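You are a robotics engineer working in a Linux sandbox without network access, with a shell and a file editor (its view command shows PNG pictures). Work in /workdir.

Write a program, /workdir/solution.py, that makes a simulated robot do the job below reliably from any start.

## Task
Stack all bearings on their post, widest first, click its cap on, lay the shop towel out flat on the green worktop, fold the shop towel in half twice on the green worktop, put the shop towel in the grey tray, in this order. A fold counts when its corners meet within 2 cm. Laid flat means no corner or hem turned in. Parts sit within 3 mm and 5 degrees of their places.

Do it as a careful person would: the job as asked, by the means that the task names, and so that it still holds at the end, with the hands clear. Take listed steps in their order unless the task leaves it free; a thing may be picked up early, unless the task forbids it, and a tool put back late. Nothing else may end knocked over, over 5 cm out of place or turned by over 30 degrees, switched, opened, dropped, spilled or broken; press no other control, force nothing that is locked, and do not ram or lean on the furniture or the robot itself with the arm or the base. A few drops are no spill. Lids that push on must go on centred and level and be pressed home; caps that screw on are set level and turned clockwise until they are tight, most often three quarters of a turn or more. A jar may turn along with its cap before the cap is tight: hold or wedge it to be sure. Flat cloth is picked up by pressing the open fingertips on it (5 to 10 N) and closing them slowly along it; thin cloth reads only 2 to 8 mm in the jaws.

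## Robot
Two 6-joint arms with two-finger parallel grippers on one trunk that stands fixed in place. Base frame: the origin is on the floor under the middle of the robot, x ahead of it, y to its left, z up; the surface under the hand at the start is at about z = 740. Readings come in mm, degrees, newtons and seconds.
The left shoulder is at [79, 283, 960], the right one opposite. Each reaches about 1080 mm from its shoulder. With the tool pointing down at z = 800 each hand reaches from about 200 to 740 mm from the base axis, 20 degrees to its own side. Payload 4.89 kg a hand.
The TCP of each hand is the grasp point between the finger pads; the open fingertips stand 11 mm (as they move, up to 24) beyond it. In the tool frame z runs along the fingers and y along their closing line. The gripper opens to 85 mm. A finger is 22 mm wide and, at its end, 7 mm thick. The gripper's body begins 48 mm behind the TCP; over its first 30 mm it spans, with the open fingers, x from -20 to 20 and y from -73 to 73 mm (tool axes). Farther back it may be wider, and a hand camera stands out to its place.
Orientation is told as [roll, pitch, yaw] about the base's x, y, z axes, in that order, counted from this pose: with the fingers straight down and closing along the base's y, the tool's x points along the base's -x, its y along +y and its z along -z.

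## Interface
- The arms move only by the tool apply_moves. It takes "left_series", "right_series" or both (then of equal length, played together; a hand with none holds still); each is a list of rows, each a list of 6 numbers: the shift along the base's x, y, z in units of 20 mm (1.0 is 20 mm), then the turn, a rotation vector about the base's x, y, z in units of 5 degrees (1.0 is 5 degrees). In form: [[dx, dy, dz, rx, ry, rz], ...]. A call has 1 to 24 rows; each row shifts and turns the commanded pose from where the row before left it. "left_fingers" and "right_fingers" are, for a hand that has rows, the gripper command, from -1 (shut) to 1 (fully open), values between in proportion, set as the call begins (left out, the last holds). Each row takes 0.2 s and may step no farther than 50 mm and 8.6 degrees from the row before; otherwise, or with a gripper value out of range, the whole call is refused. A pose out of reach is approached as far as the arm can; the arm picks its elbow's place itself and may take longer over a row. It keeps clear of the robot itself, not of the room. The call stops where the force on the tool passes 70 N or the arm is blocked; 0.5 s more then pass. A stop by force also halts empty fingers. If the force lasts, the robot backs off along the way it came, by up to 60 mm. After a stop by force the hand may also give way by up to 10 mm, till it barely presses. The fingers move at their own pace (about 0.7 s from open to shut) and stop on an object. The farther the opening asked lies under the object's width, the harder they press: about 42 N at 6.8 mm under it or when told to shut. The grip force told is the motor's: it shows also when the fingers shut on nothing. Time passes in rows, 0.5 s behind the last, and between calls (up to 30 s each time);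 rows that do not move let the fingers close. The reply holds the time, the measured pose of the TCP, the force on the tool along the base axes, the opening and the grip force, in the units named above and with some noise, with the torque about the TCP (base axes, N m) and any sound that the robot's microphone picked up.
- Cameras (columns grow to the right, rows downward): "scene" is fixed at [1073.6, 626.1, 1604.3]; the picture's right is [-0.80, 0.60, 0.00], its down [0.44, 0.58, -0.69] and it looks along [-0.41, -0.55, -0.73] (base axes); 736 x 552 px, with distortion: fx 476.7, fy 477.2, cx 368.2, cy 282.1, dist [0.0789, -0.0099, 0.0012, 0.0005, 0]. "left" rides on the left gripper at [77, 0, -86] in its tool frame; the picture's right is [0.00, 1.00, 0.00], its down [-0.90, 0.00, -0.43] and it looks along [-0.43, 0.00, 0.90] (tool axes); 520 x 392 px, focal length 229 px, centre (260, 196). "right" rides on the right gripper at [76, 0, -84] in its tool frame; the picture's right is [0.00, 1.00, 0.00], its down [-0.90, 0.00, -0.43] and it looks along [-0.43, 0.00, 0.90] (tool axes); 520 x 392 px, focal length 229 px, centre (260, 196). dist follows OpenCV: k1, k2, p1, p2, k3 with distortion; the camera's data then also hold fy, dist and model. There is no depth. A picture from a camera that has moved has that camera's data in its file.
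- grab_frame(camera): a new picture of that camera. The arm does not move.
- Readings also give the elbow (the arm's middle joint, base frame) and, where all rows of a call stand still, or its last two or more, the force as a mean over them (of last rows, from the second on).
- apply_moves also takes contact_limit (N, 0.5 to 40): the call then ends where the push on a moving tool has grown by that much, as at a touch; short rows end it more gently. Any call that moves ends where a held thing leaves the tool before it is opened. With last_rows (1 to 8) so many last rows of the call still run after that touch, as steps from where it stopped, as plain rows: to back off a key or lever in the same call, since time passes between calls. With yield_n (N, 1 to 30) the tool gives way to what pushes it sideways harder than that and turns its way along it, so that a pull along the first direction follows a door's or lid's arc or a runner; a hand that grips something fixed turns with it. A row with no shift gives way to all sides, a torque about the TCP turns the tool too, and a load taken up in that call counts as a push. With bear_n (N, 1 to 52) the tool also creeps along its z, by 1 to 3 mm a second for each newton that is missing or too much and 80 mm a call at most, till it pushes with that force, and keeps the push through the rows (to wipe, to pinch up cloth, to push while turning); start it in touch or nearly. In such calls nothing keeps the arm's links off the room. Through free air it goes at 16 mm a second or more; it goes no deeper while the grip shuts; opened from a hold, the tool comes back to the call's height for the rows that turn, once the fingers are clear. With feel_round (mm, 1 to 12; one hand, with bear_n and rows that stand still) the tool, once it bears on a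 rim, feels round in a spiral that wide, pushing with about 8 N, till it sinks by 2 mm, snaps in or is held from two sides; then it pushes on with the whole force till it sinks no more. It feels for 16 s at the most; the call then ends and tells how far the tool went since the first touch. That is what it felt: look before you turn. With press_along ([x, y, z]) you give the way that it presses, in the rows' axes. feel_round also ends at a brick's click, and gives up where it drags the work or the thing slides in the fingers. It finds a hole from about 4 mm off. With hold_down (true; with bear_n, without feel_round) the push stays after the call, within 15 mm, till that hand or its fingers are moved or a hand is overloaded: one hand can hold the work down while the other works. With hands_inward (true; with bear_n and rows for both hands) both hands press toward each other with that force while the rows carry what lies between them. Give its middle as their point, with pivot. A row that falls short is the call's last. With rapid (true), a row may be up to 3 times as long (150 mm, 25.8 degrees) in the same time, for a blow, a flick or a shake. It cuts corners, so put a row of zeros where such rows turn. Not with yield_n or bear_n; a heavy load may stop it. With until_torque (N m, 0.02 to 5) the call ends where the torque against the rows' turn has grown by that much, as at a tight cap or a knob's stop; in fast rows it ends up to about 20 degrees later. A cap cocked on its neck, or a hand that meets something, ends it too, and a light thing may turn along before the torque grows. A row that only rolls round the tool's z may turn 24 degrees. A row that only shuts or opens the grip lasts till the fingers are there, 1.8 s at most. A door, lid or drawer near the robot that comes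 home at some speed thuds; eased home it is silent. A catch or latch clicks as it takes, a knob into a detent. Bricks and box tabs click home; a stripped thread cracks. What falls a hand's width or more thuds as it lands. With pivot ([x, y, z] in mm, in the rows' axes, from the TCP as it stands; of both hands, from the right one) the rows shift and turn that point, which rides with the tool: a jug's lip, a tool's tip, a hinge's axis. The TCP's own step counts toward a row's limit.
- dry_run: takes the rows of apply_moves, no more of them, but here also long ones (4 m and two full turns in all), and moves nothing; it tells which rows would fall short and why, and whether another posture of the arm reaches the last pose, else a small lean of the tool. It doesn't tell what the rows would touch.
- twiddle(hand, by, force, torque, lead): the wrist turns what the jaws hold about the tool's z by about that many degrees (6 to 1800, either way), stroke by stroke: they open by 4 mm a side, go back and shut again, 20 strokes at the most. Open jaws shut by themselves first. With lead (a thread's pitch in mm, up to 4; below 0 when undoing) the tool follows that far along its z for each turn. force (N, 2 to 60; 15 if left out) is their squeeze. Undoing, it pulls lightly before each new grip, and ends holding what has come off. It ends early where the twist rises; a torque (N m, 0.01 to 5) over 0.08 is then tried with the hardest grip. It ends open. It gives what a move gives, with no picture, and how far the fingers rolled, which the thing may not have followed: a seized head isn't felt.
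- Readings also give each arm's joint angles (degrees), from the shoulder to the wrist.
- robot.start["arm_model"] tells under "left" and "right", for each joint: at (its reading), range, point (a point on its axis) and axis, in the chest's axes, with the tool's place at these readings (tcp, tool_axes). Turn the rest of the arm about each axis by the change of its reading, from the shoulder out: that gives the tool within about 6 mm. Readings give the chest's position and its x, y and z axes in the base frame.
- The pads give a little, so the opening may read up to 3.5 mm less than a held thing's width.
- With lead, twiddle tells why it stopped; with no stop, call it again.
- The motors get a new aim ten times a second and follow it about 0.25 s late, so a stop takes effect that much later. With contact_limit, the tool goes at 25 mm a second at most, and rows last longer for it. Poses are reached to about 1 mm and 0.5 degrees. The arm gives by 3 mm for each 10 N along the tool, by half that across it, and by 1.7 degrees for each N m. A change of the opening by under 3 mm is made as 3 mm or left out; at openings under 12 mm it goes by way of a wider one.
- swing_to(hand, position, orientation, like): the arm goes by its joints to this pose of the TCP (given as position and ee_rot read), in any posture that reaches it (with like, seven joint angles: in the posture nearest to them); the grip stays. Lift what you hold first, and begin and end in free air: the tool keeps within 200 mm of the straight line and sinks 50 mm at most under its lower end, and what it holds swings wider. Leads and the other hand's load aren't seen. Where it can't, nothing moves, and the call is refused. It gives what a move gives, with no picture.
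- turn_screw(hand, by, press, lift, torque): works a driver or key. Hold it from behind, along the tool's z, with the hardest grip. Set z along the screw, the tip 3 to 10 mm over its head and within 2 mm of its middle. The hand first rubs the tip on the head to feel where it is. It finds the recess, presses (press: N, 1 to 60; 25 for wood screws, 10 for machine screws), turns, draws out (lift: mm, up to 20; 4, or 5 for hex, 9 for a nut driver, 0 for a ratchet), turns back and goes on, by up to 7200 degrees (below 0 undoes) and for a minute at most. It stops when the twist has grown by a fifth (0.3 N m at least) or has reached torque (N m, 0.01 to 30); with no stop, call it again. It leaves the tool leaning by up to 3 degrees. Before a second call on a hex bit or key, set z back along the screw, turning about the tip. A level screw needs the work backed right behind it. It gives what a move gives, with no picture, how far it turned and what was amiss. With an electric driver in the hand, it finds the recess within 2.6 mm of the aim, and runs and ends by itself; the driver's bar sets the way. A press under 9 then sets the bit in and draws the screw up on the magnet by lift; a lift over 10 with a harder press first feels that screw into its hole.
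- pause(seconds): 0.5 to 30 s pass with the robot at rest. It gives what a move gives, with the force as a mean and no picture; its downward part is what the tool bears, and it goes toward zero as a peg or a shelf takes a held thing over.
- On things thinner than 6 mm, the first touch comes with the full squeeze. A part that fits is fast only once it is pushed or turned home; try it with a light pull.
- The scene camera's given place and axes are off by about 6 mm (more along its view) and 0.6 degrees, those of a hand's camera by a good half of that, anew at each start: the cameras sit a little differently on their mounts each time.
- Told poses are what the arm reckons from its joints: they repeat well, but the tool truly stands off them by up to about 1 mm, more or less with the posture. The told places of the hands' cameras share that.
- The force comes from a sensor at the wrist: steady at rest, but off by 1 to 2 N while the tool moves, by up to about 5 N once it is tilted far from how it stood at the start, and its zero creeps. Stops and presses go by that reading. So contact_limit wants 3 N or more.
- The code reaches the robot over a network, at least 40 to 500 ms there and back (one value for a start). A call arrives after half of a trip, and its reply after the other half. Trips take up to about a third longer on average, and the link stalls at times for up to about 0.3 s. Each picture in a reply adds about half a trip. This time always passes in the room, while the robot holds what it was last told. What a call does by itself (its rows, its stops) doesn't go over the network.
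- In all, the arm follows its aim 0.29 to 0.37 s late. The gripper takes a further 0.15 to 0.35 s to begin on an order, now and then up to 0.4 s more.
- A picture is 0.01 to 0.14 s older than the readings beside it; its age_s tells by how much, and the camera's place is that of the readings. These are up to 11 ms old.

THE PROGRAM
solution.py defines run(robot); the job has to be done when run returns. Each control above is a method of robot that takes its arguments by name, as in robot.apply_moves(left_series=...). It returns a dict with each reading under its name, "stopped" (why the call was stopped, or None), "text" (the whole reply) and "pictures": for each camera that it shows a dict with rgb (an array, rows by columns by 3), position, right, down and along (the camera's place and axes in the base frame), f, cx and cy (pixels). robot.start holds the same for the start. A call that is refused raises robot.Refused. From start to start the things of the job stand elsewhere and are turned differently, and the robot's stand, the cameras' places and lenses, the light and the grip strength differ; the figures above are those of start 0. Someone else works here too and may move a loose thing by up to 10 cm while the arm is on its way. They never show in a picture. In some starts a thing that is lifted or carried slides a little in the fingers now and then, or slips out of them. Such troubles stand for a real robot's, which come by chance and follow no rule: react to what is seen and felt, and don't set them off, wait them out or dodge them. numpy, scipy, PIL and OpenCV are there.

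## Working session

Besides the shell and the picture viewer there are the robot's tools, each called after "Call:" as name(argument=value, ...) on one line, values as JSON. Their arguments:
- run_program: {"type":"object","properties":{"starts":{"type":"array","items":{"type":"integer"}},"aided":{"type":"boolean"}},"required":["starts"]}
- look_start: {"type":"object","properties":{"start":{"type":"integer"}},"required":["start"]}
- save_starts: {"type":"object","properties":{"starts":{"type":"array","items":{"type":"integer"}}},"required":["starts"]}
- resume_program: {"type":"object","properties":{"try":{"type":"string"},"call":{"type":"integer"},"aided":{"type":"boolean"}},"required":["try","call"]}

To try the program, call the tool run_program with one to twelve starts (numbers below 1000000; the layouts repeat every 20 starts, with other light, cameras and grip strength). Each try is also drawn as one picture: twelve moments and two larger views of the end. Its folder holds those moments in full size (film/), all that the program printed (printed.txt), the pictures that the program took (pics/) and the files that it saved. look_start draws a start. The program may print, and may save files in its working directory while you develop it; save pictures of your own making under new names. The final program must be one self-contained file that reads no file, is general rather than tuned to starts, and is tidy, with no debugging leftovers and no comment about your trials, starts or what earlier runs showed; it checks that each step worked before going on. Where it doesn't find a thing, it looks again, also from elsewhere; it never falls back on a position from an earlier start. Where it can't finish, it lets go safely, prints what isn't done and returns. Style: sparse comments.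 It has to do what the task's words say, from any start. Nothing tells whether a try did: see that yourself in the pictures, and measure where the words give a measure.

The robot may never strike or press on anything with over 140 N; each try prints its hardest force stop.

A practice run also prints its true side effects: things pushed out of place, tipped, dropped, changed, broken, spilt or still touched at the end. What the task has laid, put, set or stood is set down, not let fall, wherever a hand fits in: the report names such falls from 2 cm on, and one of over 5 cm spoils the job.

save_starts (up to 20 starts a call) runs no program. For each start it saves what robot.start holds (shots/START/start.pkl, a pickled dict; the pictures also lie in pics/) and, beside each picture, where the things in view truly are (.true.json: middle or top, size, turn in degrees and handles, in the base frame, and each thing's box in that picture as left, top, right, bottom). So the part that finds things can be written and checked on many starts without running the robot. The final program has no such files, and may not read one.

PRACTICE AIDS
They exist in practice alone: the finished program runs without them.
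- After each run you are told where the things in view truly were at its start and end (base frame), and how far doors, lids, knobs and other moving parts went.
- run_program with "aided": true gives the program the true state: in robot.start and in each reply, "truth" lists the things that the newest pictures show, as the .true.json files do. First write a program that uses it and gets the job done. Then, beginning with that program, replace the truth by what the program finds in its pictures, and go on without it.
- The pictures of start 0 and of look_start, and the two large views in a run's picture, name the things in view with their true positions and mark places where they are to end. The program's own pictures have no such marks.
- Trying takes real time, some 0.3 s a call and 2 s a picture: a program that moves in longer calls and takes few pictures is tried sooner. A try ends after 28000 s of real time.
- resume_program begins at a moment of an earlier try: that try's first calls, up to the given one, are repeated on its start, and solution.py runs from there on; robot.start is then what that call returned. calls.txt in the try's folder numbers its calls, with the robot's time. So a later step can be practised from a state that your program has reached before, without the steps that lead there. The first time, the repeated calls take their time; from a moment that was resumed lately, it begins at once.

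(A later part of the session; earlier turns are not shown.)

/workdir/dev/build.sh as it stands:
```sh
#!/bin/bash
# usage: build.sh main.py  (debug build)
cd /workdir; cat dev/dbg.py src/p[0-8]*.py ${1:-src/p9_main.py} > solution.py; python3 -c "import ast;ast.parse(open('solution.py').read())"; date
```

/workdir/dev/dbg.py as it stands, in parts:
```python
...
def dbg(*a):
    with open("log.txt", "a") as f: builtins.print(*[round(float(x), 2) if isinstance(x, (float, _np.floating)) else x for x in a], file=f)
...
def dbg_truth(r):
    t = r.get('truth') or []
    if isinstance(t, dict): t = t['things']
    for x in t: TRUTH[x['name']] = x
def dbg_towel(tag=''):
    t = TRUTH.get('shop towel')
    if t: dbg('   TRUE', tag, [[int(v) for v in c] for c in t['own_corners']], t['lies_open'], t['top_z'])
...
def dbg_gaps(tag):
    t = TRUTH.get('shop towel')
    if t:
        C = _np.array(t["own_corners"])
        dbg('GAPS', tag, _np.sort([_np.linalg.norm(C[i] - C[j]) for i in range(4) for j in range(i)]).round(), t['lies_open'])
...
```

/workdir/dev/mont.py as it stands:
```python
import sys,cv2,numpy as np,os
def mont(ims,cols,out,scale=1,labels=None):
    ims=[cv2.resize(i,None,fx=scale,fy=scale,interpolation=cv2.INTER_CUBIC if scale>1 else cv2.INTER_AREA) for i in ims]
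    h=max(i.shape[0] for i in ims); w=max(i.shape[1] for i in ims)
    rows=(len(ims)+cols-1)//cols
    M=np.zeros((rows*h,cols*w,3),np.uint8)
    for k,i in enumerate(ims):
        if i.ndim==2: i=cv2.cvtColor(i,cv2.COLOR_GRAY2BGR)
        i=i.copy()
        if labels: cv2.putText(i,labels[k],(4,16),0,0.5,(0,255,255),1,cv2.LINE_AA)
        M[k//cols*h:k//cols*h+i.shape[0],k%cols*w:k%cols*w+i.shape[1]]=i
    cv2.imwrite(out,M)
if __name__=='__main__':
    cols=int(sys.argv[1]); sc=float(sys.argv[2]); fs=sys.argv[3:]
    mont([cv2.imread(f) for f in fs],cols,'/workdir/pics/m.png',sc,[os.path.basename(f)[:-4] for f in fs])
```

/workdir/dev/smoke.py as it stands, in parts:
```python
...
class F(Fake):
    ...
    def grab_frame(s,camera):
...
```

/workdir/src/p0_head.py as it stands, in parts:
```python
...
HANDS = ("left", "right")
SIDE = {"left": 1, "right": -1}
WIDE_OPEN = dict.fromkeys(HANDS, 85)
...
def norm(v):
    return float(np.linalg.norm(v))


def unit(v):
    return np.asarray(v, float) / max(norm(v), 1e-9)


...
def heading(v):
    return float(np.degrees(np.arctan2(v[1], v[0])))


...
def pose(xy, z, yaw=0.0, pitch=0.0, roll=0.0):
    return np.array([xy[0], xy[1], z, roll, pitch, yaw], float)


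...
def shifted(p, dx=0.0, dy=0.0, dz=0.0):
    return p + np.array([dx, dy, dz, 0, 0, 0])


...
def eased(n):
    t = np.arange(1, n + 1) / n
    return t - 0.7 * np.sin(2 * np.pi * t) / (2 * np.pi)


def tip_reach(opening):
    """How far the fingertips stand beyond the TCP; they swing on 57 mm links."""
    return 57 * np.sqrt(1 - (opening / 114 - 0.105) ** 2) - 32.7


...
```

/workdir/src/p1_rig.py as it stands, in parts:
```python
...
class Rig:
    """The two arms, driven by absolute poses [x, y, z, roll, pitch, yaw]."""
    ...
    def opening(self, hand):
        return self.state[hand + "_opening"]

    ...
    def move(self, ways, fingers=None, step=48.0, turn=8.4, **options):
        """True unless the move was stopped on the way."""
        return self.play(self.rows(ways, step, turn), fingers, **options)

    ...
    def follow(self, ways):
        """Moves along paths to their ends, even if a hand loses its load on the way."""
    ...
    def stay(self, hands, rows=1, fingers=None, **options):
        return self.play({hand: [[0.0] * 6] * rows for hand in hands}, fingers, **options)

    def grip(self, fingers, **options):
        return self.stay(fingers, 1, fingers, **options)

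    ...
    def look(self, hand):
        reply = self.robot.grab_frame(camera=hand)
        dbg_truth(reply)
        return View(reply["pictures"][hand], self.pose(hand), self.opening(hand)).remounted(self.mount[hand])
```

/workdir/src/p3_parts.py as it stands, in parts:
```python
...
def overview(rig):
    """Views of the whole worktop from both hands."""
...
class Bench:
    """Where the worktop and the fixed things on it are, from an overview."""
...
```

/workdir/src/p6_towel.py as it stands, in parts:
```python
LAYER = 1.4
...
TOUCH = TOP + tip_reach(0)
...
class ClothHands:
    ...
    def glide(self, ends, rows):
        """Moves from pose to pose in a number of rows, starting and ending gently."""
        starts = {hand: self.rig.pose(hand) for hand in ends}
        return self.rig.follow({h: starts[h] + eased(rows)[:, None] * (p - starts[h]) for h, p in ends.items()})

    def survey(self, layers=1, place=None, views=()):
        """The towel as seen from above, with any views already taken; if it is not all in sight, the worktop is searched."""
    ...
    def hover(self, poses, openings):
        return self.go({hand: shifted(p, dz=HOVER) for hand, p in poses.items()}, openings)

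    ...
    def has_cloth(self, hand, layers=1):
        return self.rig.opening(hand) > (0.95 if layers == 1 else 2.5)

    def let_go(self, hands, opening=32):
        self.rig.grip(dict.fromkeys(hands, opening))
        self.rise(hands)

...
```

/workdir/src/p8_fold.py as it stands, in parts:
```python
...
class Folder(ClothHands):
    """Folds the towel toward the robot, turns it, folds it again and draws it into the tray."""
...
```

```bash
cd /workdir && cat dev/dbg.py dev/m30.py dev/m21.py dev/lg.sh dev/smoke.py dev/fake.py dev/load.py
```

```text
import builtins, pickle, time
import numpy as _np
_np.set_printoptions(precision=1, suppress=True, linewidth=220)
TRUTH = {}
def dbg(*a):
    with open("log.txt", "a") as f: builtins.print(*[round(float(x), 2) if isinstance(x, (float, _np.floating)) else x for x in a], file=f)
def dbg_if(c, *a):
    if c: dbg(*a)
def dbg_truth(r):
    t = r.get('truth') or []
    if isinstance(t, dict): t = t['things']
    for x in t: TRUTH[x['name']] = x
def dbg_towel(tag=''):
    t = TRUTH.get('shop towel')
    if t: dbg('   TRUE', tag, [[int(v) for v in c] for c in t['own_corners']], t['lies_open'], t['top_z'])
def dbg_move(rig, rows, fingers, options):
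    s = rig.state
    dbg('      mv', s['clock'], len(next(iter(rows.values()))), {k[0]: round(float(v)) for k, v in (fingers or {}).items()} or '', {k: v for k, v in options.items() if k != 'rapid'} or '',
        *[f"|{h[0]} {rig.pose(h)} F{rig.force(h)} o{s[h+'_opening']}/{s[h+'_finger_force']:.0f}" for h in rows], (s['stopped'] or '')[:110], *[f'{k}={v}' for k, v in s.items() if 'sound' in k or 'heard' in k])
_COUNT = {}
def dbg_save(tag, obj):
    _COUNT[tag] = _COUNT.get(tag, -1) + 1
    with open(f'{tag}_{_COUNT[tag]:02d}.pkl', 'wb') as f: pickle.dump((obj, dict(TRUTH)), f)
def dbg_views(tag, views, **extra):
    dbg_save(tag, dict(views=[(v.picture, v.tool, v.opening) for v in views], **extra))
def dbg_image(tag, rgb):
    import cv2
    _COUNT['i' + tag] = _COUNT.get('i' + tag, -1) + 1
    cv2.imwrite(f"{tag}_{_COUNT['i'+tag]:02d}.jpg", _np.clip(rgb, 0, 255).astype('uint8')[..., ::-1])
def draw_cloth(c, marks=(), truth=None):
    import cv2
    v = _np.clip(c.plan.rgb, 0, 255).astype('uint8').copy()
    P = lambda p: tuple(int(round(x)) for x in c.plan.cell(p[:2])[::-1])
    if c.found:
        cv2.polylines(v, [_np.array([P(p) for p in c.edge])], True, (255, 255, 255), 1)
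        for k in c.corners:
            cv2.putText(v, f'{k.quality:.2f}/{k.kind}', P(k.tip + (-6, -30)), 0, 0.7, (255, 255, 0) if k.quality > 0.45 else (0, 0, 0), 2)
        cv2.putText(v, f'{c.cover:.2f} {c.box.sides[0]:.0f}x{c.box.sides[1]:.0f}', (5, v.shape[0] - 10), 0, 0.8, (255, 255, 0), 2)
    t = truth or TRUTH.get('shop towel')
    if t:
        for i, p in enumerate(t['own_corners']): cv2.circle(v, P(p), 7, (0, 255, 255) if i % 2 else (255, 0, 255), 2)
    for p in marks: cv2.circle(v, P(p), 6, (0, 0, 255), -1)
    return v
def dbg_cloth(c, marks=()):
    dbg_image('cloth', draw_cloth(c, marks))
def dbg_peek(rig, tag):
    if 'truth' in rig.robot.start:
        dbg_truth(rig.robot.grab_frame(camera='scene')); dbg_towel(tag)
def dbg_corners(rig, tag):
    if 'truth' in rig.robot.start:
        for cam in ('right', 'left', 'scene'):
            r = rig.robot.grab_frame(camera=cam); dbg_truth(r)
            t = r.get('truth') or []
            if any(x['name'] == 'shop towel' for x in (t['things'] if isinstance(t, dict) else t)): break
        dbg_towel(tag)
        return _np.array(TRUTH['shop towel']['own_corners'])[:, :2]
def dbg_gaps(tag):
    t = TRUTH.get('shop towel')
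    if t:
        C = _np.array(t["own_corners"])
        dbg('GAPS', tag, _np.sort([_np.linalg.norm(C[i] - C[j]) for i in range(4) for j in range(i)]).round(), t['lies_open'])
def dbg_fit(tag, f, *a):
    t = TRUTH.get(f.part.name if f.part.name != 'cap' else 'keeper cap')
    c = (f.top + f.foot) / 2
    dbg('   FIT', tag, f.part.name[:5], 'n%02d' % _COUNT.get('look', -1), c, 'tilt', round(slant(f.normal)), 'score', getattr(f, 'score', 0.0), *(('err', c - t['centre'], 'ttilt', t.get('tilt')) if t else ()), *a)
def run(robot):
    global SLACK
    dbg(time.time()); dbg_truth(robot.start)
    rig = Rig(robot)
    bench = Bench(overview(rig))
    SLACK = (0.0, 11.0)[int(robot.start['left_position'][0]) % 2]
    dbg('VARIANT', SLACK, bench.tray.centre, bench.tray.yaw, bench.place_for(TOWEL, TOWEL, 40), bench.place_for(TOWEL, TOWEL / 2, 75))
    spreader, folder = Spreader(rig, bench), Folder(rig, bench)
    try:
        cloth = spreader.flatten(7); dbg('FLAT', rig.state['clock'])
        r = folder.halve(cloth, 1, spreader.spot); dbg('HALF', r and r[1])
        r = r and folder.halve(r[0], 2, bench.place_for(TOWEL, TOWEL / 2, 75)); dbg('QUARTER', r and r[1])
        r = r and folder.stow(r[0]); dbg('STOWED', r)
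    except Unfinished as e:
        dbg('UNFINISHED', e)
    dbg(time.time())
def overview(rig):
    views = []
    for k, (left, right, pitch) in enumerate((((500, 330), (500, -130), 18), ((720, 170), (720, -330), 8), ((480, 60), (500, -560), 18))):
        rig.travel({"left": pose(left, 1100, 0, pitch), "right": pose(right, 1100, 0, pitch)}, dict.fromkeys(HANDS, 85))
        if k == 0: [rig.calibrate(h) for h in HANDS]
        views += [rig.look(hand) for hand in HANDS]
    dbg_views("overview", views, mount=rig.mount)
    return views
def run(robot):
    dbg(time.time()); dbg_truth(robot.start)
    rig = Rig(robot)
    bench = Bench(overview(rig))
    job = StackJob(rig, bench)
    try:
        for part in BEARINGS: job.stack(part)
        job.cap()
        dbg('DONE')
    except Unfinished as e:
        dbg('UNFINISHED', e); print(e)
    job.rise()
    dbg(time.time())
#!/bin/bash
# usage: lg.sh PATTERN dirs...
p=$1; shift
for d in "$@"; do echo "== $d"; grep -E "$p" $d/log.txt | sed 's/array(//g; s/np.float64(//g; s/\])/]/g; s/  */ /g; s/\. / /g; s/\.\]/]/g; s/\.,/,/g' | cut -c1-${W:-200}; done
import pickle,sys,glob,numpy as np
sys.path.insert(0,'/workdir/dev')
from fake import Fake
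R='/workdir/runs/013_start16/'
g={}; exec(open('/workdir/solution.py').read(),g)
L=lambda f: pickle.load(open(R+f+'.pkl','rb'))[0]['views']
class F(Fake):
    seq=[0,1,2,3,4,5,6]; k=0; mid=0; hov=0
    def apply_moves(s,**kw):
        r=Fake.apply_moves(s,**kw)
        for h in('left','right'):
            if r[h+'_opening']==2: r[h+'_opening']=3.2
        return r
    def grab_frame(s,camera):
        i=int(camera=='right'); p=np.array(s.s[camera+'_position']); import inspect
        names=[f.function for f in inspect.stack()]
        if 'overview' in names: v=min(L('overview_00')[i::2],key=lambda v:np.linalg.norm(v[1][:3]-p))
        elif 'survey' in names:
            first=abs(p[2]-1090)<1; v=L('survey_%02d'%min(s.k,6))[1-first]; s.k+=not first
        elif 'fold' in names:
            n=0 if s.k<5 else 1
            v=min([L('hover_%02d'%n)[i]]+[L('mid_%02d'%(3*n+j))[i] for j in range(3)],key=lambda v:np.linalg.norm(v[1][:3]-p))
        else: v=L('survey_%02d'%min(s.k,6))[0]
        return {'pictures':{camera:v[0]},'truth':s.start['truth']}
g['run'](F(16,[R+'survey_00.pkl']))
import pickle,sys,os,numpy as np,itertools
from scipy.spatial.transform import Rotation as Ro
os.makedirs('/tmp/fake',exist_ok=True); os.chdir('/tmp/fake'); open('log.txt','w')
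class Fake:
    class Refused(Exception): pass
    def __init__(s,start,files):
        s.start=pickle.load(open(f'/workdir/shots/{start}/start.pkl','rb')); s.s={k:v for k,v in s.start.items() if k!='pictures'}
        s.sv=[pickle.load(open(f,'rb')) for f in files]; s.k=0; s.n=0; s.start['truth']=list(s.sv[0][1].values())
    def check(s,kw):
        n={len(kw[h+'_series']) for h in('left','right') if h+'_series' in kw}; assert len(n)==1 and 1<=n.pop()<=24,kw
    def dry_run(s,**kw): s.check(kw); return {'text':'ok'}
    def apply_moves(s,**kw):
        s.check(kw); s.s=dict(s.s); s.s['stopped']=None; s.s['text']=''
        for h in('left','right'):
            if h+'_fingers' in kw: assert h+'_series' in kw; s.s[h+'_opening']=max(2,(kw[h+'_fingers']+1)*42.5)
            for r in kw.get(h+'_series',[]):
                r=np.array(r); m=3 if kw.get('rapid') else 1
                assert np.linalg.norm(r[:3])*20<=50*m and np.linalg.norm(r[3:])*5<=8.6*m,r
                s.s[h+'_position']=list(np.array(s.s[h+'_position'])+r[:3]*20)
                s.s[h+'_ee_rot']=list((Ro.from_rotvec(r[3:]*5,degrees=True)*Ro.from_euler('xyz',s.s[h+'_ee_rot'],degrees=True)).as_euler('xyz',degrees=True))
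                p=s.s[h+'_position']; sg=1 if h=='left' else -1; a=np.array(p[:2])-(60,420*sg)
                s.s[h+'_joint angles']=[-sg*(np.degrees(np.arctan2(a[1],a[0]))+sg*np.degrees(np.arcsin(min(.9,127/np.linalg.norm(a)))))]+[0]*6
        s.s['clock']+=1; return s.s
    def grab_frame(s,camera):
        p=s.s['right_position']
        if camera=='right' and abs(p[2]-1090)<1: s.k=min(s.k+1,len(s.sv)); i=0
        else: i=1
        d,T=s.sv[max(s.k-1,0)]
        return {'pictures':{camera:d['views'][i][0]},'truth':list(T.values())}
if __name__=='__main__':
    g={}; exec(open('/workdir/solution.py').read(),g)
    g['run'](Fake(int(sys.argv[1]),['/workdir/'+f for f in sys.argv[2:]]))
import glob,sys,os,re
sys.path.insert(0,'/workdir/dev')
from mont import mont
exec(open('/workdir/dev/dbg.py').read())
def dbg(*a): print(*[round(float(x), 2) if isinstance(x, (float, _np.floating)) else x for x in a])
exec(''.join(open(f).read() for f in sorted(glob.glob('/workdir/src/p*.py'))))
```

```bash
cd /workdir
ls runs | tr '\n' ' '; echo; dev/lg.sh "^(   TRUE|fold|FLAT|   targets|   tips|VAR)" runs/021_start0 runs/021_start8 runs/021_start16 | cut -c1-170 | head -120; sed -n 40,50p runs/007_start9/calls.txt | cut -c1-150
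```

```text
002_start10 003_start1 003_start14 003_start4 004_start1 004_start4 005_start0 005_start12 005_start13 005_start16 005_start18 005_start2 005_start5 005_start9 006_start16 007_start0 007_start13 007_start16 007_start2 007_start5 007_start9 008_start9 009_start0 010_start3 011_start0 011_start12 011_start16 011_start18 011_start3 011_start9 012_start9 013_start0 013_start12 013_start16 013_start18 013_start3 013_start9 014_start16 015_start16 016_start0 016_start9 017_start10 017_start18 017_start5 018_start16 019_start16 020_start16 021_start0 021_start12 021_start15 021_start16 021_start18 021_start3 021_start7 021_start8 
== runs/021_start0
VARIANT 0.0 [ 603.4 -551.6] 6.08 [ 625 -152.6] [625 -52.6]
 TRUE survey [[684, -205, 741], [627, -290, 759], [769, -255, 741], [806, -76, 744]] 0.25 815.0
 TRUE survey [[439, -37, 741], [472, -321, 741], [798, -284, 741], [820, -2, 741]] 0.78 774.0
 TRUE survey [[821, 34, 754], [807, -333, 759], [434, -354, 741], [438, 34, 751]] 1.0 759.0
 TRUE survey [[821, 34, 755], [821, -343, 759], [434, -354, 741], [438, 34, 751]] 1.0 759.0
FLAT 136.5
fold 1 0.0 [(135, 20), (47, 20)]
 TRUE before [[821, 34, 755], [821, -343, 759], [434, -354, 741], [438, 34, 751]] 1.0 759.0
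 TRUE pinched [[812, 24, 777], [813, -338, 771], [455, -351, 741], [455, 31, 751]] 0.95 777.0
 tips [811.3 23.6 749.7] [ 813.9 -335.8 750.7] 1.9 1.5 [-0.3 -6.7 0.4]
 TRUE mid [[526, 25, 819], [530, -340, 813], [456, -351, 741], [455, 32, 751]] 0.55 819.0
 targets ([448.4, 37.6], [529.4, 20.7, 793.1], 1.5) ([ 449.9, -352.9], [ 531.3, -335.2, 793 ], 1.5) [ 0.4 -2.1 -0.4]
 TRUE mid [[483, 26, 793], [489, -338, 787], [456, -351, 741], [445, 34, 751]] 0.51 793.0
 targets ([439.1, 40.6], [488.1, 19.6, 767.4], 1.5) ([ 450.5, -352.6], [ 492.5, -331.3, 767.5], 1.5) [ 0.8 -1.5 -0.1]
 TRUE mid [[461, 30, 787], [475, -339, 780], [456, -352, 741], [441, 35, 751]] 0.5 787.0
 targets ([434.5, 41.3], [465.7, 23.5, 761.7], 1.5) ([ 451.1, -352.3], [ 478.3, -332.7, 761.6], 1.5) [ 0.6 -2.7 -0.2]
 TRUE survey [[434, 43, 749], [457, -347, 746], [456, -352, 741], [437, 38, 746]] 0.51 751.0
 TRUE survey [[440, -160, 749], [809, -161, 751], [814, -168, 742], [445, -159, 747]] 0.45 770.0
fold 2 0.0 None
 TRUE survey [[440, -160, 749], [809, -161, 751], [814, -168, 742], [445, -159, 747]] 0.45 770.0
 TRUE survey [[431, -150, 749], [796, -134, 752], [803, -142, 742], [436, -149, 747]] 0.44 774.0
fold 2 2.0 None
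 TRUE survey [[431, -150, 749], [796, -134, 752], [803, -142, 742], [436, -149, 747]] 0.44 774.0
fold 2 4.0 None
 TRUE survey [[431, -150, 749], [796, -134, 752], [803, -142, 742], [436, -149, 747]] 0.44 774.0
fold 2 6.0 None
 TRUE survey [[431, -150, 749], [796, -134, 752], [803, -142, 742], [436, -149, 747]] 0.44 774.0
== runs/021_start8
VARIANT 11.0 [ 557.3 -566 ] 62.99 [ 625 -155] [ 625 -101]
 TRUE survey [[575, -146, 741], [493, -213, 742], [653, -260, 742], [745, -53, 741]] 0.27 799.0
 TRUE survey [[438, -12, 741], [476, -384, 741], [826, -303, 757], [818, 14, 741]] 0.91 766.0
 TRUE survey [[819, 36, 750], [809, -328, 758], [434, -355, 753], [433, 27, 752]] 0.99 758.0
 TRUE survey [[819, 36, 750], [823, -341, 758], [434, -355, 753], [433, 27, 752]] 0.99 758.0
FLAT 125.8
fold 1 0.0 [(137, 20), (47, 20)]
 TRUE before [[819, 36, 750], [823, -341, 758], [434, -355, 753], [433, 27, 752]] 0.99 758.0
 TRUE pinched [[806, 16, 771], [814, -327, 769], [449, -353, 754], [445, 26, 752]] 0.98 771.0
 tips [807 14.3 749.6] [ 814.7 -325.8 749 ] 2.1 1.6 [ 0.3 -0.6 -0.7]
 TRUE mid [[524, 20, 815], [534, -336, 812], [449, -353, 754], [445, 26, 752]] 0.56 815.0
 targets ([437.6, 34.3], [525.3, 15.2, 793.9], 2.1) ([ 442.1, -356.3], [ 535.1, -331.7, 793.4], 1.6) [ 1.4 -1.3 0.8]
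 TRUE mid [[475, 23, 788], [480, -340, 786], [449, -353, 755], [439, 26, 752]] 0.51 788.0
 targets ([433.3, 33.6], [478 , 15.7, 767.6], 2.1) ([ 444.8, -355.6], [ 483.6, -334.1, 768.1], 1.6) [ 1.3 -1.1 0.4]
 TRUE mid [[457, 25, 782], [470, -342, 779], [449, -353, 754], [438, 26, 752]] 0.5 782.0
 targets ([431.9, 32.9], [461.1, 17.9, 761.7], 2.1) ([ 444.5, -356.6], [ 473.3, -335.8, 760.9], 1.6) [ 1.3 -1.2 0.8]
 TRUE survey [[438, 37, 750], [452, -350, 746], [448, -357, 746], [438, 26, 752]] 0.51 755.0
 TRUE survey [[427, -194, 749], [812, -201, 745], [819, -206, 746], [437, -197, 751]] 0.5 754.0
fold 2 0.0 [(-45, 20), (43, 20)]
 TRUE before [[427, -194, 749], [812, -201, 745], [819, -206, 746], [437, -197, 751]] 0.5 754.0
 TRUE pinched [[438, -189, 748], [806, -183, 763], [811, -180, 765], [447, -192, 751]] 0.5 765.0
 tips [813.9 -30.2 748.8] [ 806.6 -181.7 750.3] 2.9 3.1 [-0.3 -3.7 0.4]
 TRUE mid [[435, -188, 747], [525, -180, 806], [520, -174, 809], [445, -193, 750]] 0.28 812.0
 targets ([440.7, 1.3], [527.9, -30.5, 795.5], 2.9) ([ 427.7, -198 ], [ 526.6, -177.2, 794.7], 3.1) [ 1.8 -6.3 0.3]
 TRUE mid [[434, -188, 747], [469, -178, 781], [463, -173, 784], [445, -193, 750]] 0.26 789.0
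 targets ([443.4, 1.6], [483.1, -23.1, 769.3], 3.1) ([ 429.4, -198 ], [ 470.9, -174.5, 769.6], 3.1) [ 0.8 -13.4 0.2]
 TRUE mid [[434, -188, 747], [456, -180, 773], [451, -175, 777], [445, -193, 750]] 0.25 779.0
 targets ([444.1, 0.9], [472 , -19.9, 762.6], 3.1) ([ 434, -198], [ 458.3, -176.3, 762.9], 3.1) [ -0.1 -15.9 1.3]
 TRUE survey [[434, -188, 744], [436, -178, 755], [435, -184, 765], [442, -196, 744]] 0.25 768.0
 TRUE pinched [[439, -188, 743], [443, -178, 754], [449, -192, 755], [446, -196, 743]] 0.24 776.0
 TRUE leg [[429, -144, 744], [441, -142, 754], [432, -155, 755], [428, -155, 744]] 0.23 799.0
 TRUE leg [[553, -238, 744], [567, -248, 754], [553, -256, 754], [546, -247, 746]] 0.21 824.0
 TRUE leg [[553, -357, 744], [564, -370, 759], [541, -372, 763], [547, -360, 747]] 0.22 835.0
 TRUE leg [[519, -427, 751], [529, -443, 761], [502, -447, 756], [515, -426, 751]] 0.24 791.0
 TRUE survey [[519, -427, 751], [529, -443, 761], [502, -447, 756], [515, -426, 751]] 0.26 769.0
== runs/021_start16
VARIANT 11.0 [ 586.9 -475.3] 1.23 [625 -65.3] [625 -45.3]
 TRUE survey [[623, -74, 741], [595, -176, 745], [728, -124, 741], [730, 77, 741]] 0.24 803.0
 TRUE survey [[560, -131, 741], [777, -312, 756], [637, -27, 741], [794, 177, 741]] 0.52 771.0
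 TRUE survey [[822, -246, 758], [436, -265, 741], [431, 132, 741], [814, 118, 753]] 0.99 758.0
 TRUE survey [[822, -246, 758], [436, -265, 741], [431, 131, 741], [821, 124, 754]] 0.99 758.0
FLAT 117.5
fold 1 0.0 [(135, 20), (45, 20)]
 TRUE before [[822, -246, 758], [436, -265, 741], [431, 131, 741], [821, 124, 754]] 0.99 758.0
 TRUE pinched [[810, -231, 773], [457, -268, 741], [447, 129, 741], [822, 99, 766]] 0.97 773.0
 tips [811.1 109.5 749.4] [ 815.7 -224.7 748.8] 2.5 2.1 [-0.3 -0.9 -0.2]
 TRUE mid [[535, -246, 817], [460, -267, 741], [440, 128, 741], [512, 101, 810]] 0.53 817.0
 targets ([437 , 131.3], [525.8, 110 , 794 ], 2.5) ([ 456.5, -262.3], [ 532.6, -235.2, 793.7], 2.1) [ 0.1 -4.3 0 ]
 TRUE mid [[500, -250, 790], [460, -267, 741], [439, 128, 741], [463, 104, 784]] 0.5 790.0
 targets ([436.3, 130.6], [477.5, 112.1, 768 ], 2.9) ([ 456.5, -262 ], [ 498.9, -237.6, 768.2], 2.1) [ 0.5 -7.5 0.6]
 TRUE mid [[486, -253, 784], [460, -267, 741], [439, 128, 741], [449, 106, 777]] 0.47 784.0
 targets ([436, 131], [464.5, 113.6, 761.8], 2.9) ([ 456.8, -262.3], [ 484.5, -240.4, 761.2], 2.1) [ 0.8 -10.7 0.1]
 TRUE survey [[445, -258, 741], [460, -267, 741], [439, 128, 741], [435, 119, 741]] 0.51 757.0
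 TRUE survey [[818, -156, 741], [827, -141, 741], [433, -138, 741], [441, -143, 741]] 0.5 757.0
fold 2 0.0 [(-47, 20), (42, 20)]
 TRUE before [[818, -156, 741], [827, -141, 741], [433, -138, 741], [441, -143, 741]] 0.5 757.0
 TRUE pinched [[807, -134, 749], [827, -127, 748], [443, -132, 741], [452, -137, 741]] 0.49 772.0
 tips [816.9 17.8 748.9] [ 812.1 -129.2 748.8] 2.9 2.5 [-0.1 -5.3 -0.5]
 TRUE survey [[825, -150, 741], [834, -133, 741], [443, -132, 741], [452, -137, 741]] 0.5 758.0
 TRUE survey [[814, -143, 741], [822, -125, 741], [432, -134, 741], [443, -138, 741]] 0.5 757.0
 TRUE survey [[816, -143, 741], [822, -125, 741], [432, -134, 741], [443, -138, 741]] 0.5 757.0
fold 2 2.0 [(-46, 20), (44, 20)]
 TRUE before [[816, -143, 741], [822, -125, 741], [432, -134, 741], [443, -138, 741]] 0.5 757.0
 TRUE pinched [[804, -121, 755], [818, -107, 747], [444, -133, 741], [456, -139, 741]] 0.48 774.0
 tips [808.9 21.6 749.8] [ 805.9 -118.3 748.3] 3.2 4.0 [-0.4 -3.9 -0.7]
 TRUE mid [[526, -119, 801], [512, -101, 795], [445, -134, 741], [457, -139, 741]] 0.27 818.0
 targets ([426 , 48.2], [526.5, 26.6, 794 ], 3.2) ([ 438.7, -132.3], [ 523.5, -115.9, 795 ], 4.4) [-0.5 -4.4 -0.3]
 TRUE mid [[486, -115, 774], [472, -97, 768], [445, -134, 741], [457, -139, 741]] 0.25 793.0
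 targets ([430.7, 47.9], [471.8, 25.4, 769.5], 3.2) ([ 439 , -132.3], [ 484.1, -110.5, 768.8], 3.2) [ 0.3 -1 0.1]
 TRUE mid [[472, -115, 768], [458, -97, 763], [445, -134, 741], [457, -139, 741]] 0.25 786.0
 targets ([430.7, 47.5], [462.1, 25.4, 762.9], 3.2) ([ 439.6, -132.3], [ 470.2, -110.9, 762.6], 3.2) [ 0 -0.9 0.2]
 TRUE survey [[434, -135, 754], [447, -106, 758], [445, -134, 741], [455, -142, 741]] 0.26 770.0
 TRUE pinched [[442, -129, 760], [468, -101, 758], [450, -133, 741], [465, -138, 741]] 0.24 779.0
 TRUE leg [[402, -63, 759], [440, -70, 758], [402, -73, 741], [404, -87, 741]] 0.21 800.0
 TRUE leg [[476, -123, 760], [507, -148, 758], [471, -131, 741], [467, -145, 741]] 0.22 827.0
 TRUE leg [[491, -297, 752], [516, -315, 772], [488, -313, 741], [484, -323, 746]] 0.21 833.0
 TRUE leg [[502, -366, 765], [521, -394, 760], [495, -369, 745], [486, -371, 745]] 0.24 789.0
 TRUE survey [[502, -366, 765], [521, -394, 760], [495, -369, 745], [486, -371, 745]] 0.26 774.0
40 78.6 s apply_moves
41 83.8 s apply_moves
42 85.4 s apply_moves
43 86.7 s apply_moves
44 89.2 s apply_moves
45 89.4 s grab_frame
46 90.9 s apply_moves
47 91.1 s grab_frame
48 91.6 s dry_run
49 95.0 s apply_moves
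50 97.7 s apply_moves
```

```bash
cd /workdir && cat > dev/m40.py <<'E'
def snap(rig, tag):
    r = rig.robot.grab_frame(camera='scene'); dbg_truth(r); dbg_towel(tag); dbg_gaps(tag)

def pleat(job, poses, width, layers, force=8):
    rig = job.rig
    near = {h: shifted(p, dz=4 + LAYER * layers + tip_reach(width) - tip_reach(0)) for h, p in poses.items()}
    rig.move({hand: shifted(p, dz=22) for hand, p in near.items()}, dict.fromkeys(poses, width), step=32)
    rig.move(near, step=8, contact_limit=14)
    rig.stay(poses, 6, bear_n=force)
    rig.stay(poses, 3, dict.fromkeys(poses, 0), bear_n=force)
    rig.move({hand: shifted(p, dz=14) for hand, p in poses.items()}, dict.fromkeys(poses, 0), step=8)
    dbg('   pleat', width, [rig.opening(h) for h in poses])

def midfold(job, cloth, layers, width, inset, end_x):
    rig = job.rig
    f = cloth.frame
    mids = {'left': (f[1].tip + f[2].tip) / 2, 'right': (f[0].tip + f[3].tip) / 2}
    across = unit(mids['left'] - mids['right'])
    poses = {h: pose(mids[h] - SIDE[h] * inset * across, TOUCH, heading(across) - 90 - 90 * SIDE[h]) for h in HANDS}
    dbg('mids', mids, poses)
    job.hover(poses, dict.fromkeys(HANDS, width))
    todo = dict(poses)
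    for attempt in range(3):
        pleat(job, todo, width + 8 * attempt, layers)
        snap(rig, 'pleated')
        todo = {h: p for h, p in todo.items() if not job.has_cloth(h)}
        if not todo: break
    [rig.look(h) for h in HANDS]
    span = norm((poses['left'] - poses['right'])[:2])
    y = (poses['left'][1] + poses['right'][1]) / 2
    def at(x, z): return {h: pose((x, y + SIDE[h] * span / 2), TOUCH + z, -90 * SIDE[h]) for h in HANDS}
    job.glide(at(end_x - 225, 215), 14)
    rig.stay(HANDS, 3)
    snap(rig, 'hang')
    path = [at(end_x - (1 - t) * 225, 215 + min(1, 1.03 * t) * (16 - 215)) for t in eased(20)]
    rig.follow({h: [p[h] for p in path[:10]] for h in HANDS}); snap(rig, 'half')
    rig.follow({h: [p[h] for p in path[10:]] for h in HANDS}); snap(rig, 'laid')
    job.let_go(HANDS, 30)
    snap(rig, 'done')

def run(robot):
    dbg(time.time()); dbg_truth(robot.start)
    rig = Rig(robot)
    rig.grip(WIDE_OPEN)
    bench = Bench(overview(rig))
    job = Folder(rig, bench)
    cloth = job.survey()
    midfold(job, cloth, 1, 62, 14, 700)
    cloth = job.survey(2)
    dbg(time.time())
E
dev/build.sh dev/m40.py; grep -n "FLAT" -B3 runs/021_start16/log.txt | cut -c1-120; awk '$2>110 && $2<122' runs/021_start16/calls.txt
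```

```text
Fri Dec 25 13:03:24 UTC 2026
60-   tray [ 586.9 -475.3    1.2] [ 586.7 -477.1] 20.22 [ 586.7 -477.1] 20.22 False
61-   TRUE survey [[822, -246, 758], [436, -265, 741], [431, 131, 741], [821, 124, 754]] 0.99 758.0
62-survey 3 117.5 0.98 0.98 [399. 403. 396. 396.] [2.1 4.5 7.5 7.9] [629.1 -65.2] 0.21 40.27
63:FLAT 117.5
56 110.5 s apply_moves
57 113.3 s apply_moves
58 115.8 s apply_moves
59 115.9 s grab_frame
60 117.5 s apply_moves
61 117.7 s grab_frame
62 118.5 s dry_run
63 121.5 s apply_moves
64 121.6 s grab_frame
65 121.9 s grab_frame
```

Call:
resume_program(try="007_start9", call=46, aided=true)

```text
start 9: the program ran to its end; ended at 142 s after 39 calls; force stops 0; side effects: none; picture: runs/022_start9/film.png
truly, at the start (base frame, mm): white-sealed bearing middle [576.0, 240.0, 755.0], turned -90.0 degrees; black-sealed bearing middle [462.0, 104.0, 756.0], turned 154.0 degrees; blue-sealed bearing middle [495.0, 292.0, 754.0], turned -112.0 degrees; red-sealed bearing middle [563.0, 77.0, 755.0], turned 36.0 degrees; green-sealed bearing middle [291.0, 186.0, 752.0], turned -65.0 degrees; orange-sealed bearing middle [586.0, 170.0, 754.0], turned -90.0 degrees; brown-sealed bearing middle [487.0, 189.0, 753.0], turned 47.0 degrees; keeper cap middle [622.0, 295.0, 753.0], turned 85.0 degrees; shop towel middle [564.0, -126.0, 759.0], its own corners [[536.0, -137.0, 741.0], [503.0, -233.0, 741.0], [659.0, -168.0, 757.0], [611.0, 42.0, 741.0]], 29% lying open; green worktop top [647.0, -210.0, 740.0], turned -90.0 degrees; grey tray top [474.0, -513.0, 744.0], turned -90.0 degrees; bearing board middle [458.0, 180.0, 744.0], turned -90.0 degrees; bearing post middle [373.0, 140.0, 804.0], turned -90.0 degrees; new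 copper coil middle [608.0, 660.0, 759.0], turned -90.0 degrees
truly, at the end (base frame, mm): white-sealed bearing middle [576.0, 240.0, 755.0], turned -90.0 degrees; black-sealed bearing middle [462.0, 104.0, 756.0], turned 154.0 degrees; blue-sealed bearing middle [495.0, 292.0, 754.0], turned -112.0 degrees; red-sealed bearing middle [563.0, 77.0, 755.0], turned 36.0 degrees; green-sealed bearing middle [291.0, 186.0, 752.0], turned -65.0 degrees; orange-sealed bearing middle [586.0, 170.0, 754.0], turned -90.0 degrees; brown-sealed bearing middle [487.0, 189.0, 753.0], turned 47.0 degrees; keeper cap middle [622.0, 295.0, 753.0], turned 85.0 degrees; shop towel middle [625.0, -167.0, 742.0], its own corners [[542.0, 38.0, 741.0], [538.0, 28.0, 742.0], [537.0, -362.0, 741.0], [530.0, -338.0, 755.0]], 51% lying open; green worktop top [647.0, -210.0, 740.0], turned -90.0 degrees; grey tray top [474.0, -513.0, 744.0], turned -90.0 degrees; new copper coil middle [608.0, 660.0, 759.0], turned -90.0 degrees; bearing board middle [458.0, 180.0, 744.0], turned -90.0 degrees; bearing post middle [373.0, 140.0, 804.0], turned -90.0 degrees; wing nut middle [668.0, 797.0, 867.0], turned -90.0 degrees
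```

```bash
cd /workdir; grep -vE "^      mv" runs/022_start9/log.txt | cut -c1-200; grep -E "^      mv" runs/022_start9/log.txt | sed -n 6,30p | cut -c1-230; ls runs/022_start9 runs/022_start9/pics | head -70
```

```text
1798204180.4
   post [373.2 140.5 763. ] 0.23
   tray [ 474.1 -514.7   90.2] [ 474. -518.] 12.52 [ 473.2 -468.5] 15.12 False
   TRUE survey [[766, 28, 747], [380, 18, 741], [389, -375, 741], [746, -327, 741]] 0.98 752.0
survey 0 105.9 0.96 0.96 [393. 392. 384. 392.] [ 4.5  2.6  4.6 19.9] [ 577.2 -176.1] 1.56 -1.81
mids {'left': array([575. ,  22.8]), 'right': array([ 580., -366.])} {'left': array([575.2,   8.8, 764. ,   0. ,   0. , -89.3]), 'right': array([ 579.8, -352. ,  764. ,    0. ,    0. ,   90.7])}
   pleat 62 [2.9, 12.3]
   TRUE pleated [[733, 35, 744], [412, 23, 741], [414, -372, 741], [729, -331, 741]] 0.86 769.0
GAPS pleated [318. 321. 366. 395. 475. 517.] 0.86
   TRUE hang [[482, 34, 794], [467, 20, 792], [481, -365, 793], [476, -343, 782]] 0.09 974.0
GAPS hang [ 21.  25. 363. 377. 385. 399.] 0.09
   TRUE half [[536, 37, 741], [514, 23, 741], [519, -363, 741], [521, -339, 747]] 0.25 872.0
GAPS half [ 25.  26. 362. 376. 386. 400.] 0.25
   TRUE laid [[542, 37, 741], [538, 27, 742], [535, -364, 741], [529, -338, 755]] 0.47 775.0
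GAPS laid [ 11.  30. 365. 375. 391. 401.] 0.47
   TRUE done [[542, 38, 741], [538, 28, 742], [537, -362, 741], [530, -338, 755]] 0.51 757.0
GAPS done [ 11.  29. 366. 376. 390. 400.] 0.51
   tray [ 474.1 -514.7   90.2] [ 473.9 -517.5] 17.92 [ 473.9 -517.6] 17.95 False
   TRUE survey [[542, 38, 741], [538, 28, 742], [537, -362, 741], [530, -338, 755]] 0.51 757.0
survey 1 142.0 0.49 0.97 [407. 192. 398. 188.] [10.7  6.7  0.   0. ] [ 625.3 -170.3] -2.14 7.09
1798204346.63
      mv 105.9 3 {'l': 85, 'r': 85}  |l [ 429.4  468.1 1050.4    0.     0.    -0.2] F[ 0.1 -0.6 -0.9] o84.8/0 |r [ 759.7 -152.4 1071.     0.2    5.1   -0.3] F[0.4 0.4 0.3] o85.2/0 
      mv 109.6 8 {'l': 62, 'r': 62}  |l [575.1   9.  913.2   0.1  -0.1 -89.1] F[ 0.4 -0.2  0.2] o62.0/0 |r [ 579.  -351.2  913.4   -0.3   -0.1   90.8] F[-0.4  0.   0.5] o62.0/0 
      mv 111.1 4 {'l': 62, 'r': 62}  |l [574.8   8.9 786.4   0.1  -0.1 -89.1] F[0.  0.1 0.7] o62.0/0 |r [ 580.  -352.5  785.5    0.    -0.1   90.8] F[0.3 0.2 0.6] o62.4/0 
      mv 112.7 3  {'contact_limit': 14} |l [575.1   8.6 764.1   0.1  -0.1 -89.1] F[0.3 0.3 0.5] o62.0/0 |r [ 580.2 -352.   764.1    0.1    0.3   90.8] F[0.2 0.4 0.3] o62.0/0 
      mv 114.7 6  {'bear_n': 8} |l [575.6   8.6 759.6   0.   -0.1 -89.2] F[-0.3  0.7  6.1] o62.4/1 |r [ 580.1 -351.7  759.7    0.     0.4   90.7] F[-0.2 -0.1  6.1] o63.2/2 
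      mv 120.8 3 {'l': 0, 'r': 0} {'bear_n': 8} |l [575.6   8.  765.9   0.3  -0.3 -89.2] F[ 0.  -0.7  8.2] o7.2/10 |r [ 580.5 -351.7  765.8    0.     0.2   90.7] F[ 0.9 -0.9  7.9] o12.3/20 
      mv 122.5 2 {'l': 0, 'r': 0}  |l [574.7   9.  773.7  -0.4   0.5 -89.2] F[-0.3 -0.1 -0.2] o2.9/20 |r [ 579.  -351.8  774.3    0.2    0.1   90.7] F[-0.2  0.6  0.2] o12.3/19 
      mv 126.6 14   |l [475.2   9.  979.   -0.1  -0.2 -90.2] F[ 1.1 -0.8 -0.5] o2.9/22 |r [ 474.9 -352.2  978.9    0.3   -0.1   90.2] F[-0.1  0.7 -0.1] o12.3/20 
      mv 127.9 3   |l [475.2   9.1 979.   -0.1  -0.2 -90.2] F[ 0.7 -0.8 -0.7] o2.9/21 |r [ 474.7 -352.   979.     0.3   -0.1   90.2] F[-0.2  0.7  0. ] o12.3/19 
      mv 131.0 10   |l [587.4   8.9 877.1   0.4   0.1 -90.1] F[ 0.6 -0.5 -0.4] o2.9/21 |r [ 587.8 -351.5  876.3   -0.2    0.1   89.7] F[-0.1  0.3  0.2] o12.3/19 
      mv 133.9 10   |l [700.    8.9 780.3  -0.3  -0.2 -90.1] F[ 0.1 -0.8  1. ] o2.9/20 |r [ 700.1 -352.7  780.3   -0.1    0.1   90.2] F[-0.1  0.9  0.5] o12.3/19 
      mv 135.7 1 {'l': 30, 'r': 30}  |l [700.    9.  780.2  -0.3  -0.2 -90.1] F[ 0.3 -0.2  0.8] o29.6/0 |r [ 700.  -352.4  780.3   -0.2    0.1   90.2] F[-0.2  0.2  0.4] o30.4/0 
      mv 137.0 3   |l [699.7   9.2 913.8  -0.3  -0.2 -90.1] F[ 0.2 -0.3 -0.3] o29.6/0 |r [ 699.5 -352.1  914.1   -0.2   -0.1   90.2] F[0.3 0.  0.3] o30.4/0 
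      mv 140.5 8 {'l': 85, 'r': 85}  |l [ 431.   469.3 1049.4    0.     0.2    0.1] F[ 0.6 -0.6  0.6] o84.8/0 |r [ 554.7 -152.8 1090.2    0.2    8.    -0.2] F[ 0.1 -0.1  0.2] o85.2/0 
      mv 142.0 3 {'l': 85, 'r': 85}  |l [ 429.8  470.5 1050.5    0.     0.1    0.1] F[ 0.   0.  -0.3] o84.8/0 |r [ 760.2 -151.3 1070.4   -0.1    5.4    0.2] F[0.1 0.6 0.4] o85.2/0 
runs/022_start9:
calls.txt
cloth_00.jpg
cloth_01.jpg
film
film.png
log.txt
overview_00.pkl
pics
printed.txt
solution.py
survey_00.pkl
survey_01.pkl

runs/022_start9/pics:
064_left.json
064_left.png
065_left.json
065_left.png
066_right.json
066_right.png
067_right.json
067_right.png
070_left.json
070_left.png
071_right.json
071_right.png
074_left.json
074_left.png
075_right.json
075_right.png
077_right.json
077_right.png
080_right.json
080_right.png
089_scene.json
089_scene.png
090_left.json
090_left.png
091_right.json
091_right.png
094_scene.json
094_scene.png
096_scene.json
096_scene.png
098_scene.json
098_scene.png
101_scene.json
101_scene.png
103_right.json
103_right.png
105_right.json
105_right.png
```

View /workdir/runs/022_start9/film.png

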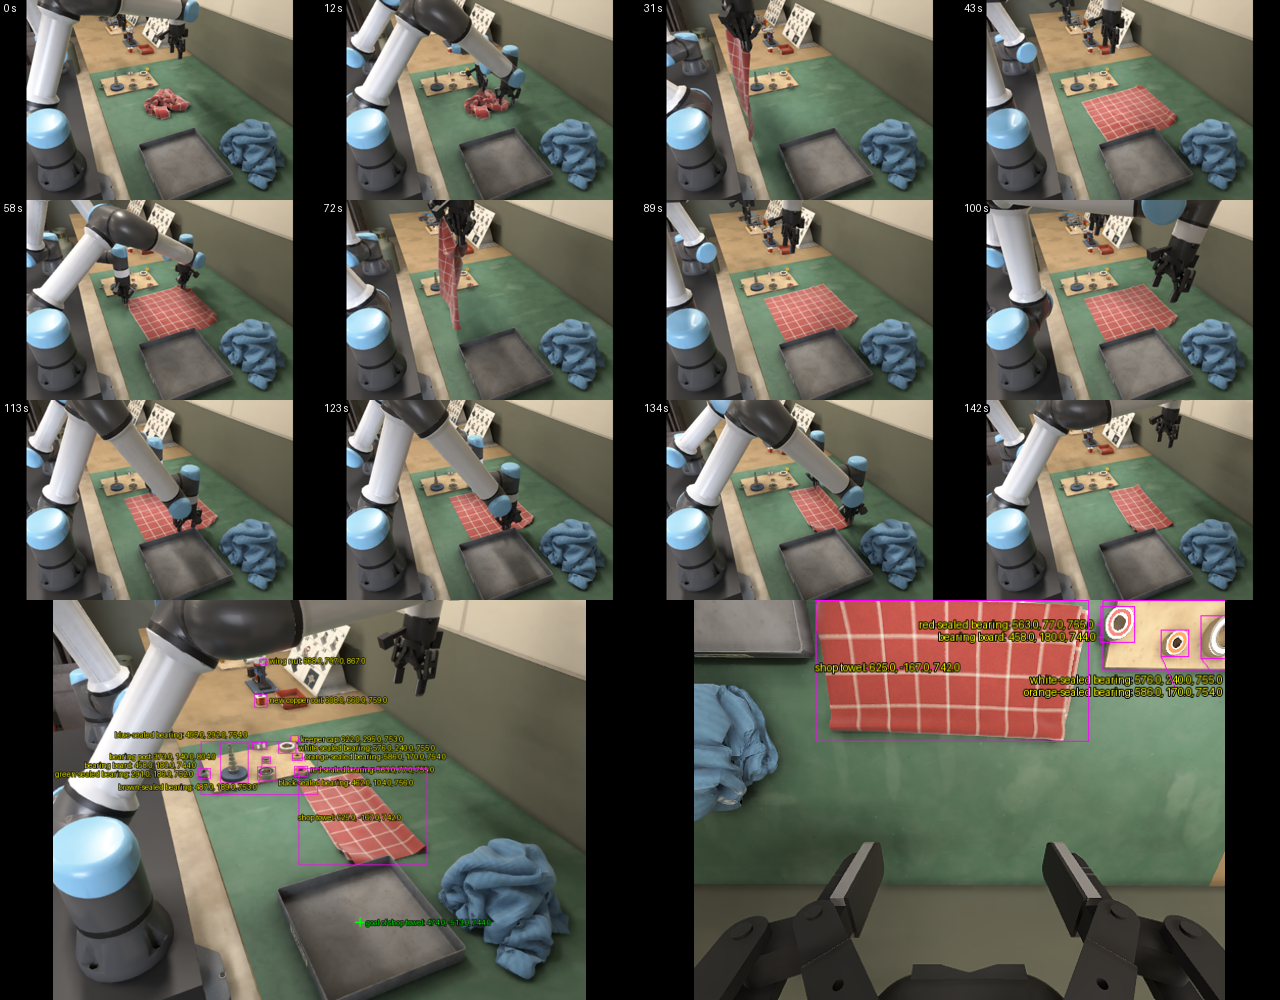

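```bash
cd /workdir/runs/022_start9 && python3 ../../dev/mont.py 3 1.0 pics/090_left.png pics/091_right.png pics/103_right.png cloth_00.jpg cloth_01.jpg pics/094_scene.png; tail -22 calls.txt
```

```text
64 111.1 s apply_moves
65 112.7 s apply_moves
66 114.7 s apply_moves
67 120.8 s apply_moves
68 122.5 s apply_moves
69 122.6 s grab_frame
70 122.8 s grab_frame
71 123.0 s grab_frame
72 126.6 s apply_moves
73 127.9 s apply_moves
74 128.1 s grab_frame
75 131.0 s apply_moves
76 131.2 s grab_frame
77 133.9 s apply_moves
78 134.1 s grab_frame
79 135.7 s apply_moves
80 137.0 s apply_moves
81 137.1 s grab_frame
82 140.5 s apply_moves
83 140.6 s grab_frame
84 142.0 s apply_moves
85 142.1 s grab_frame
```

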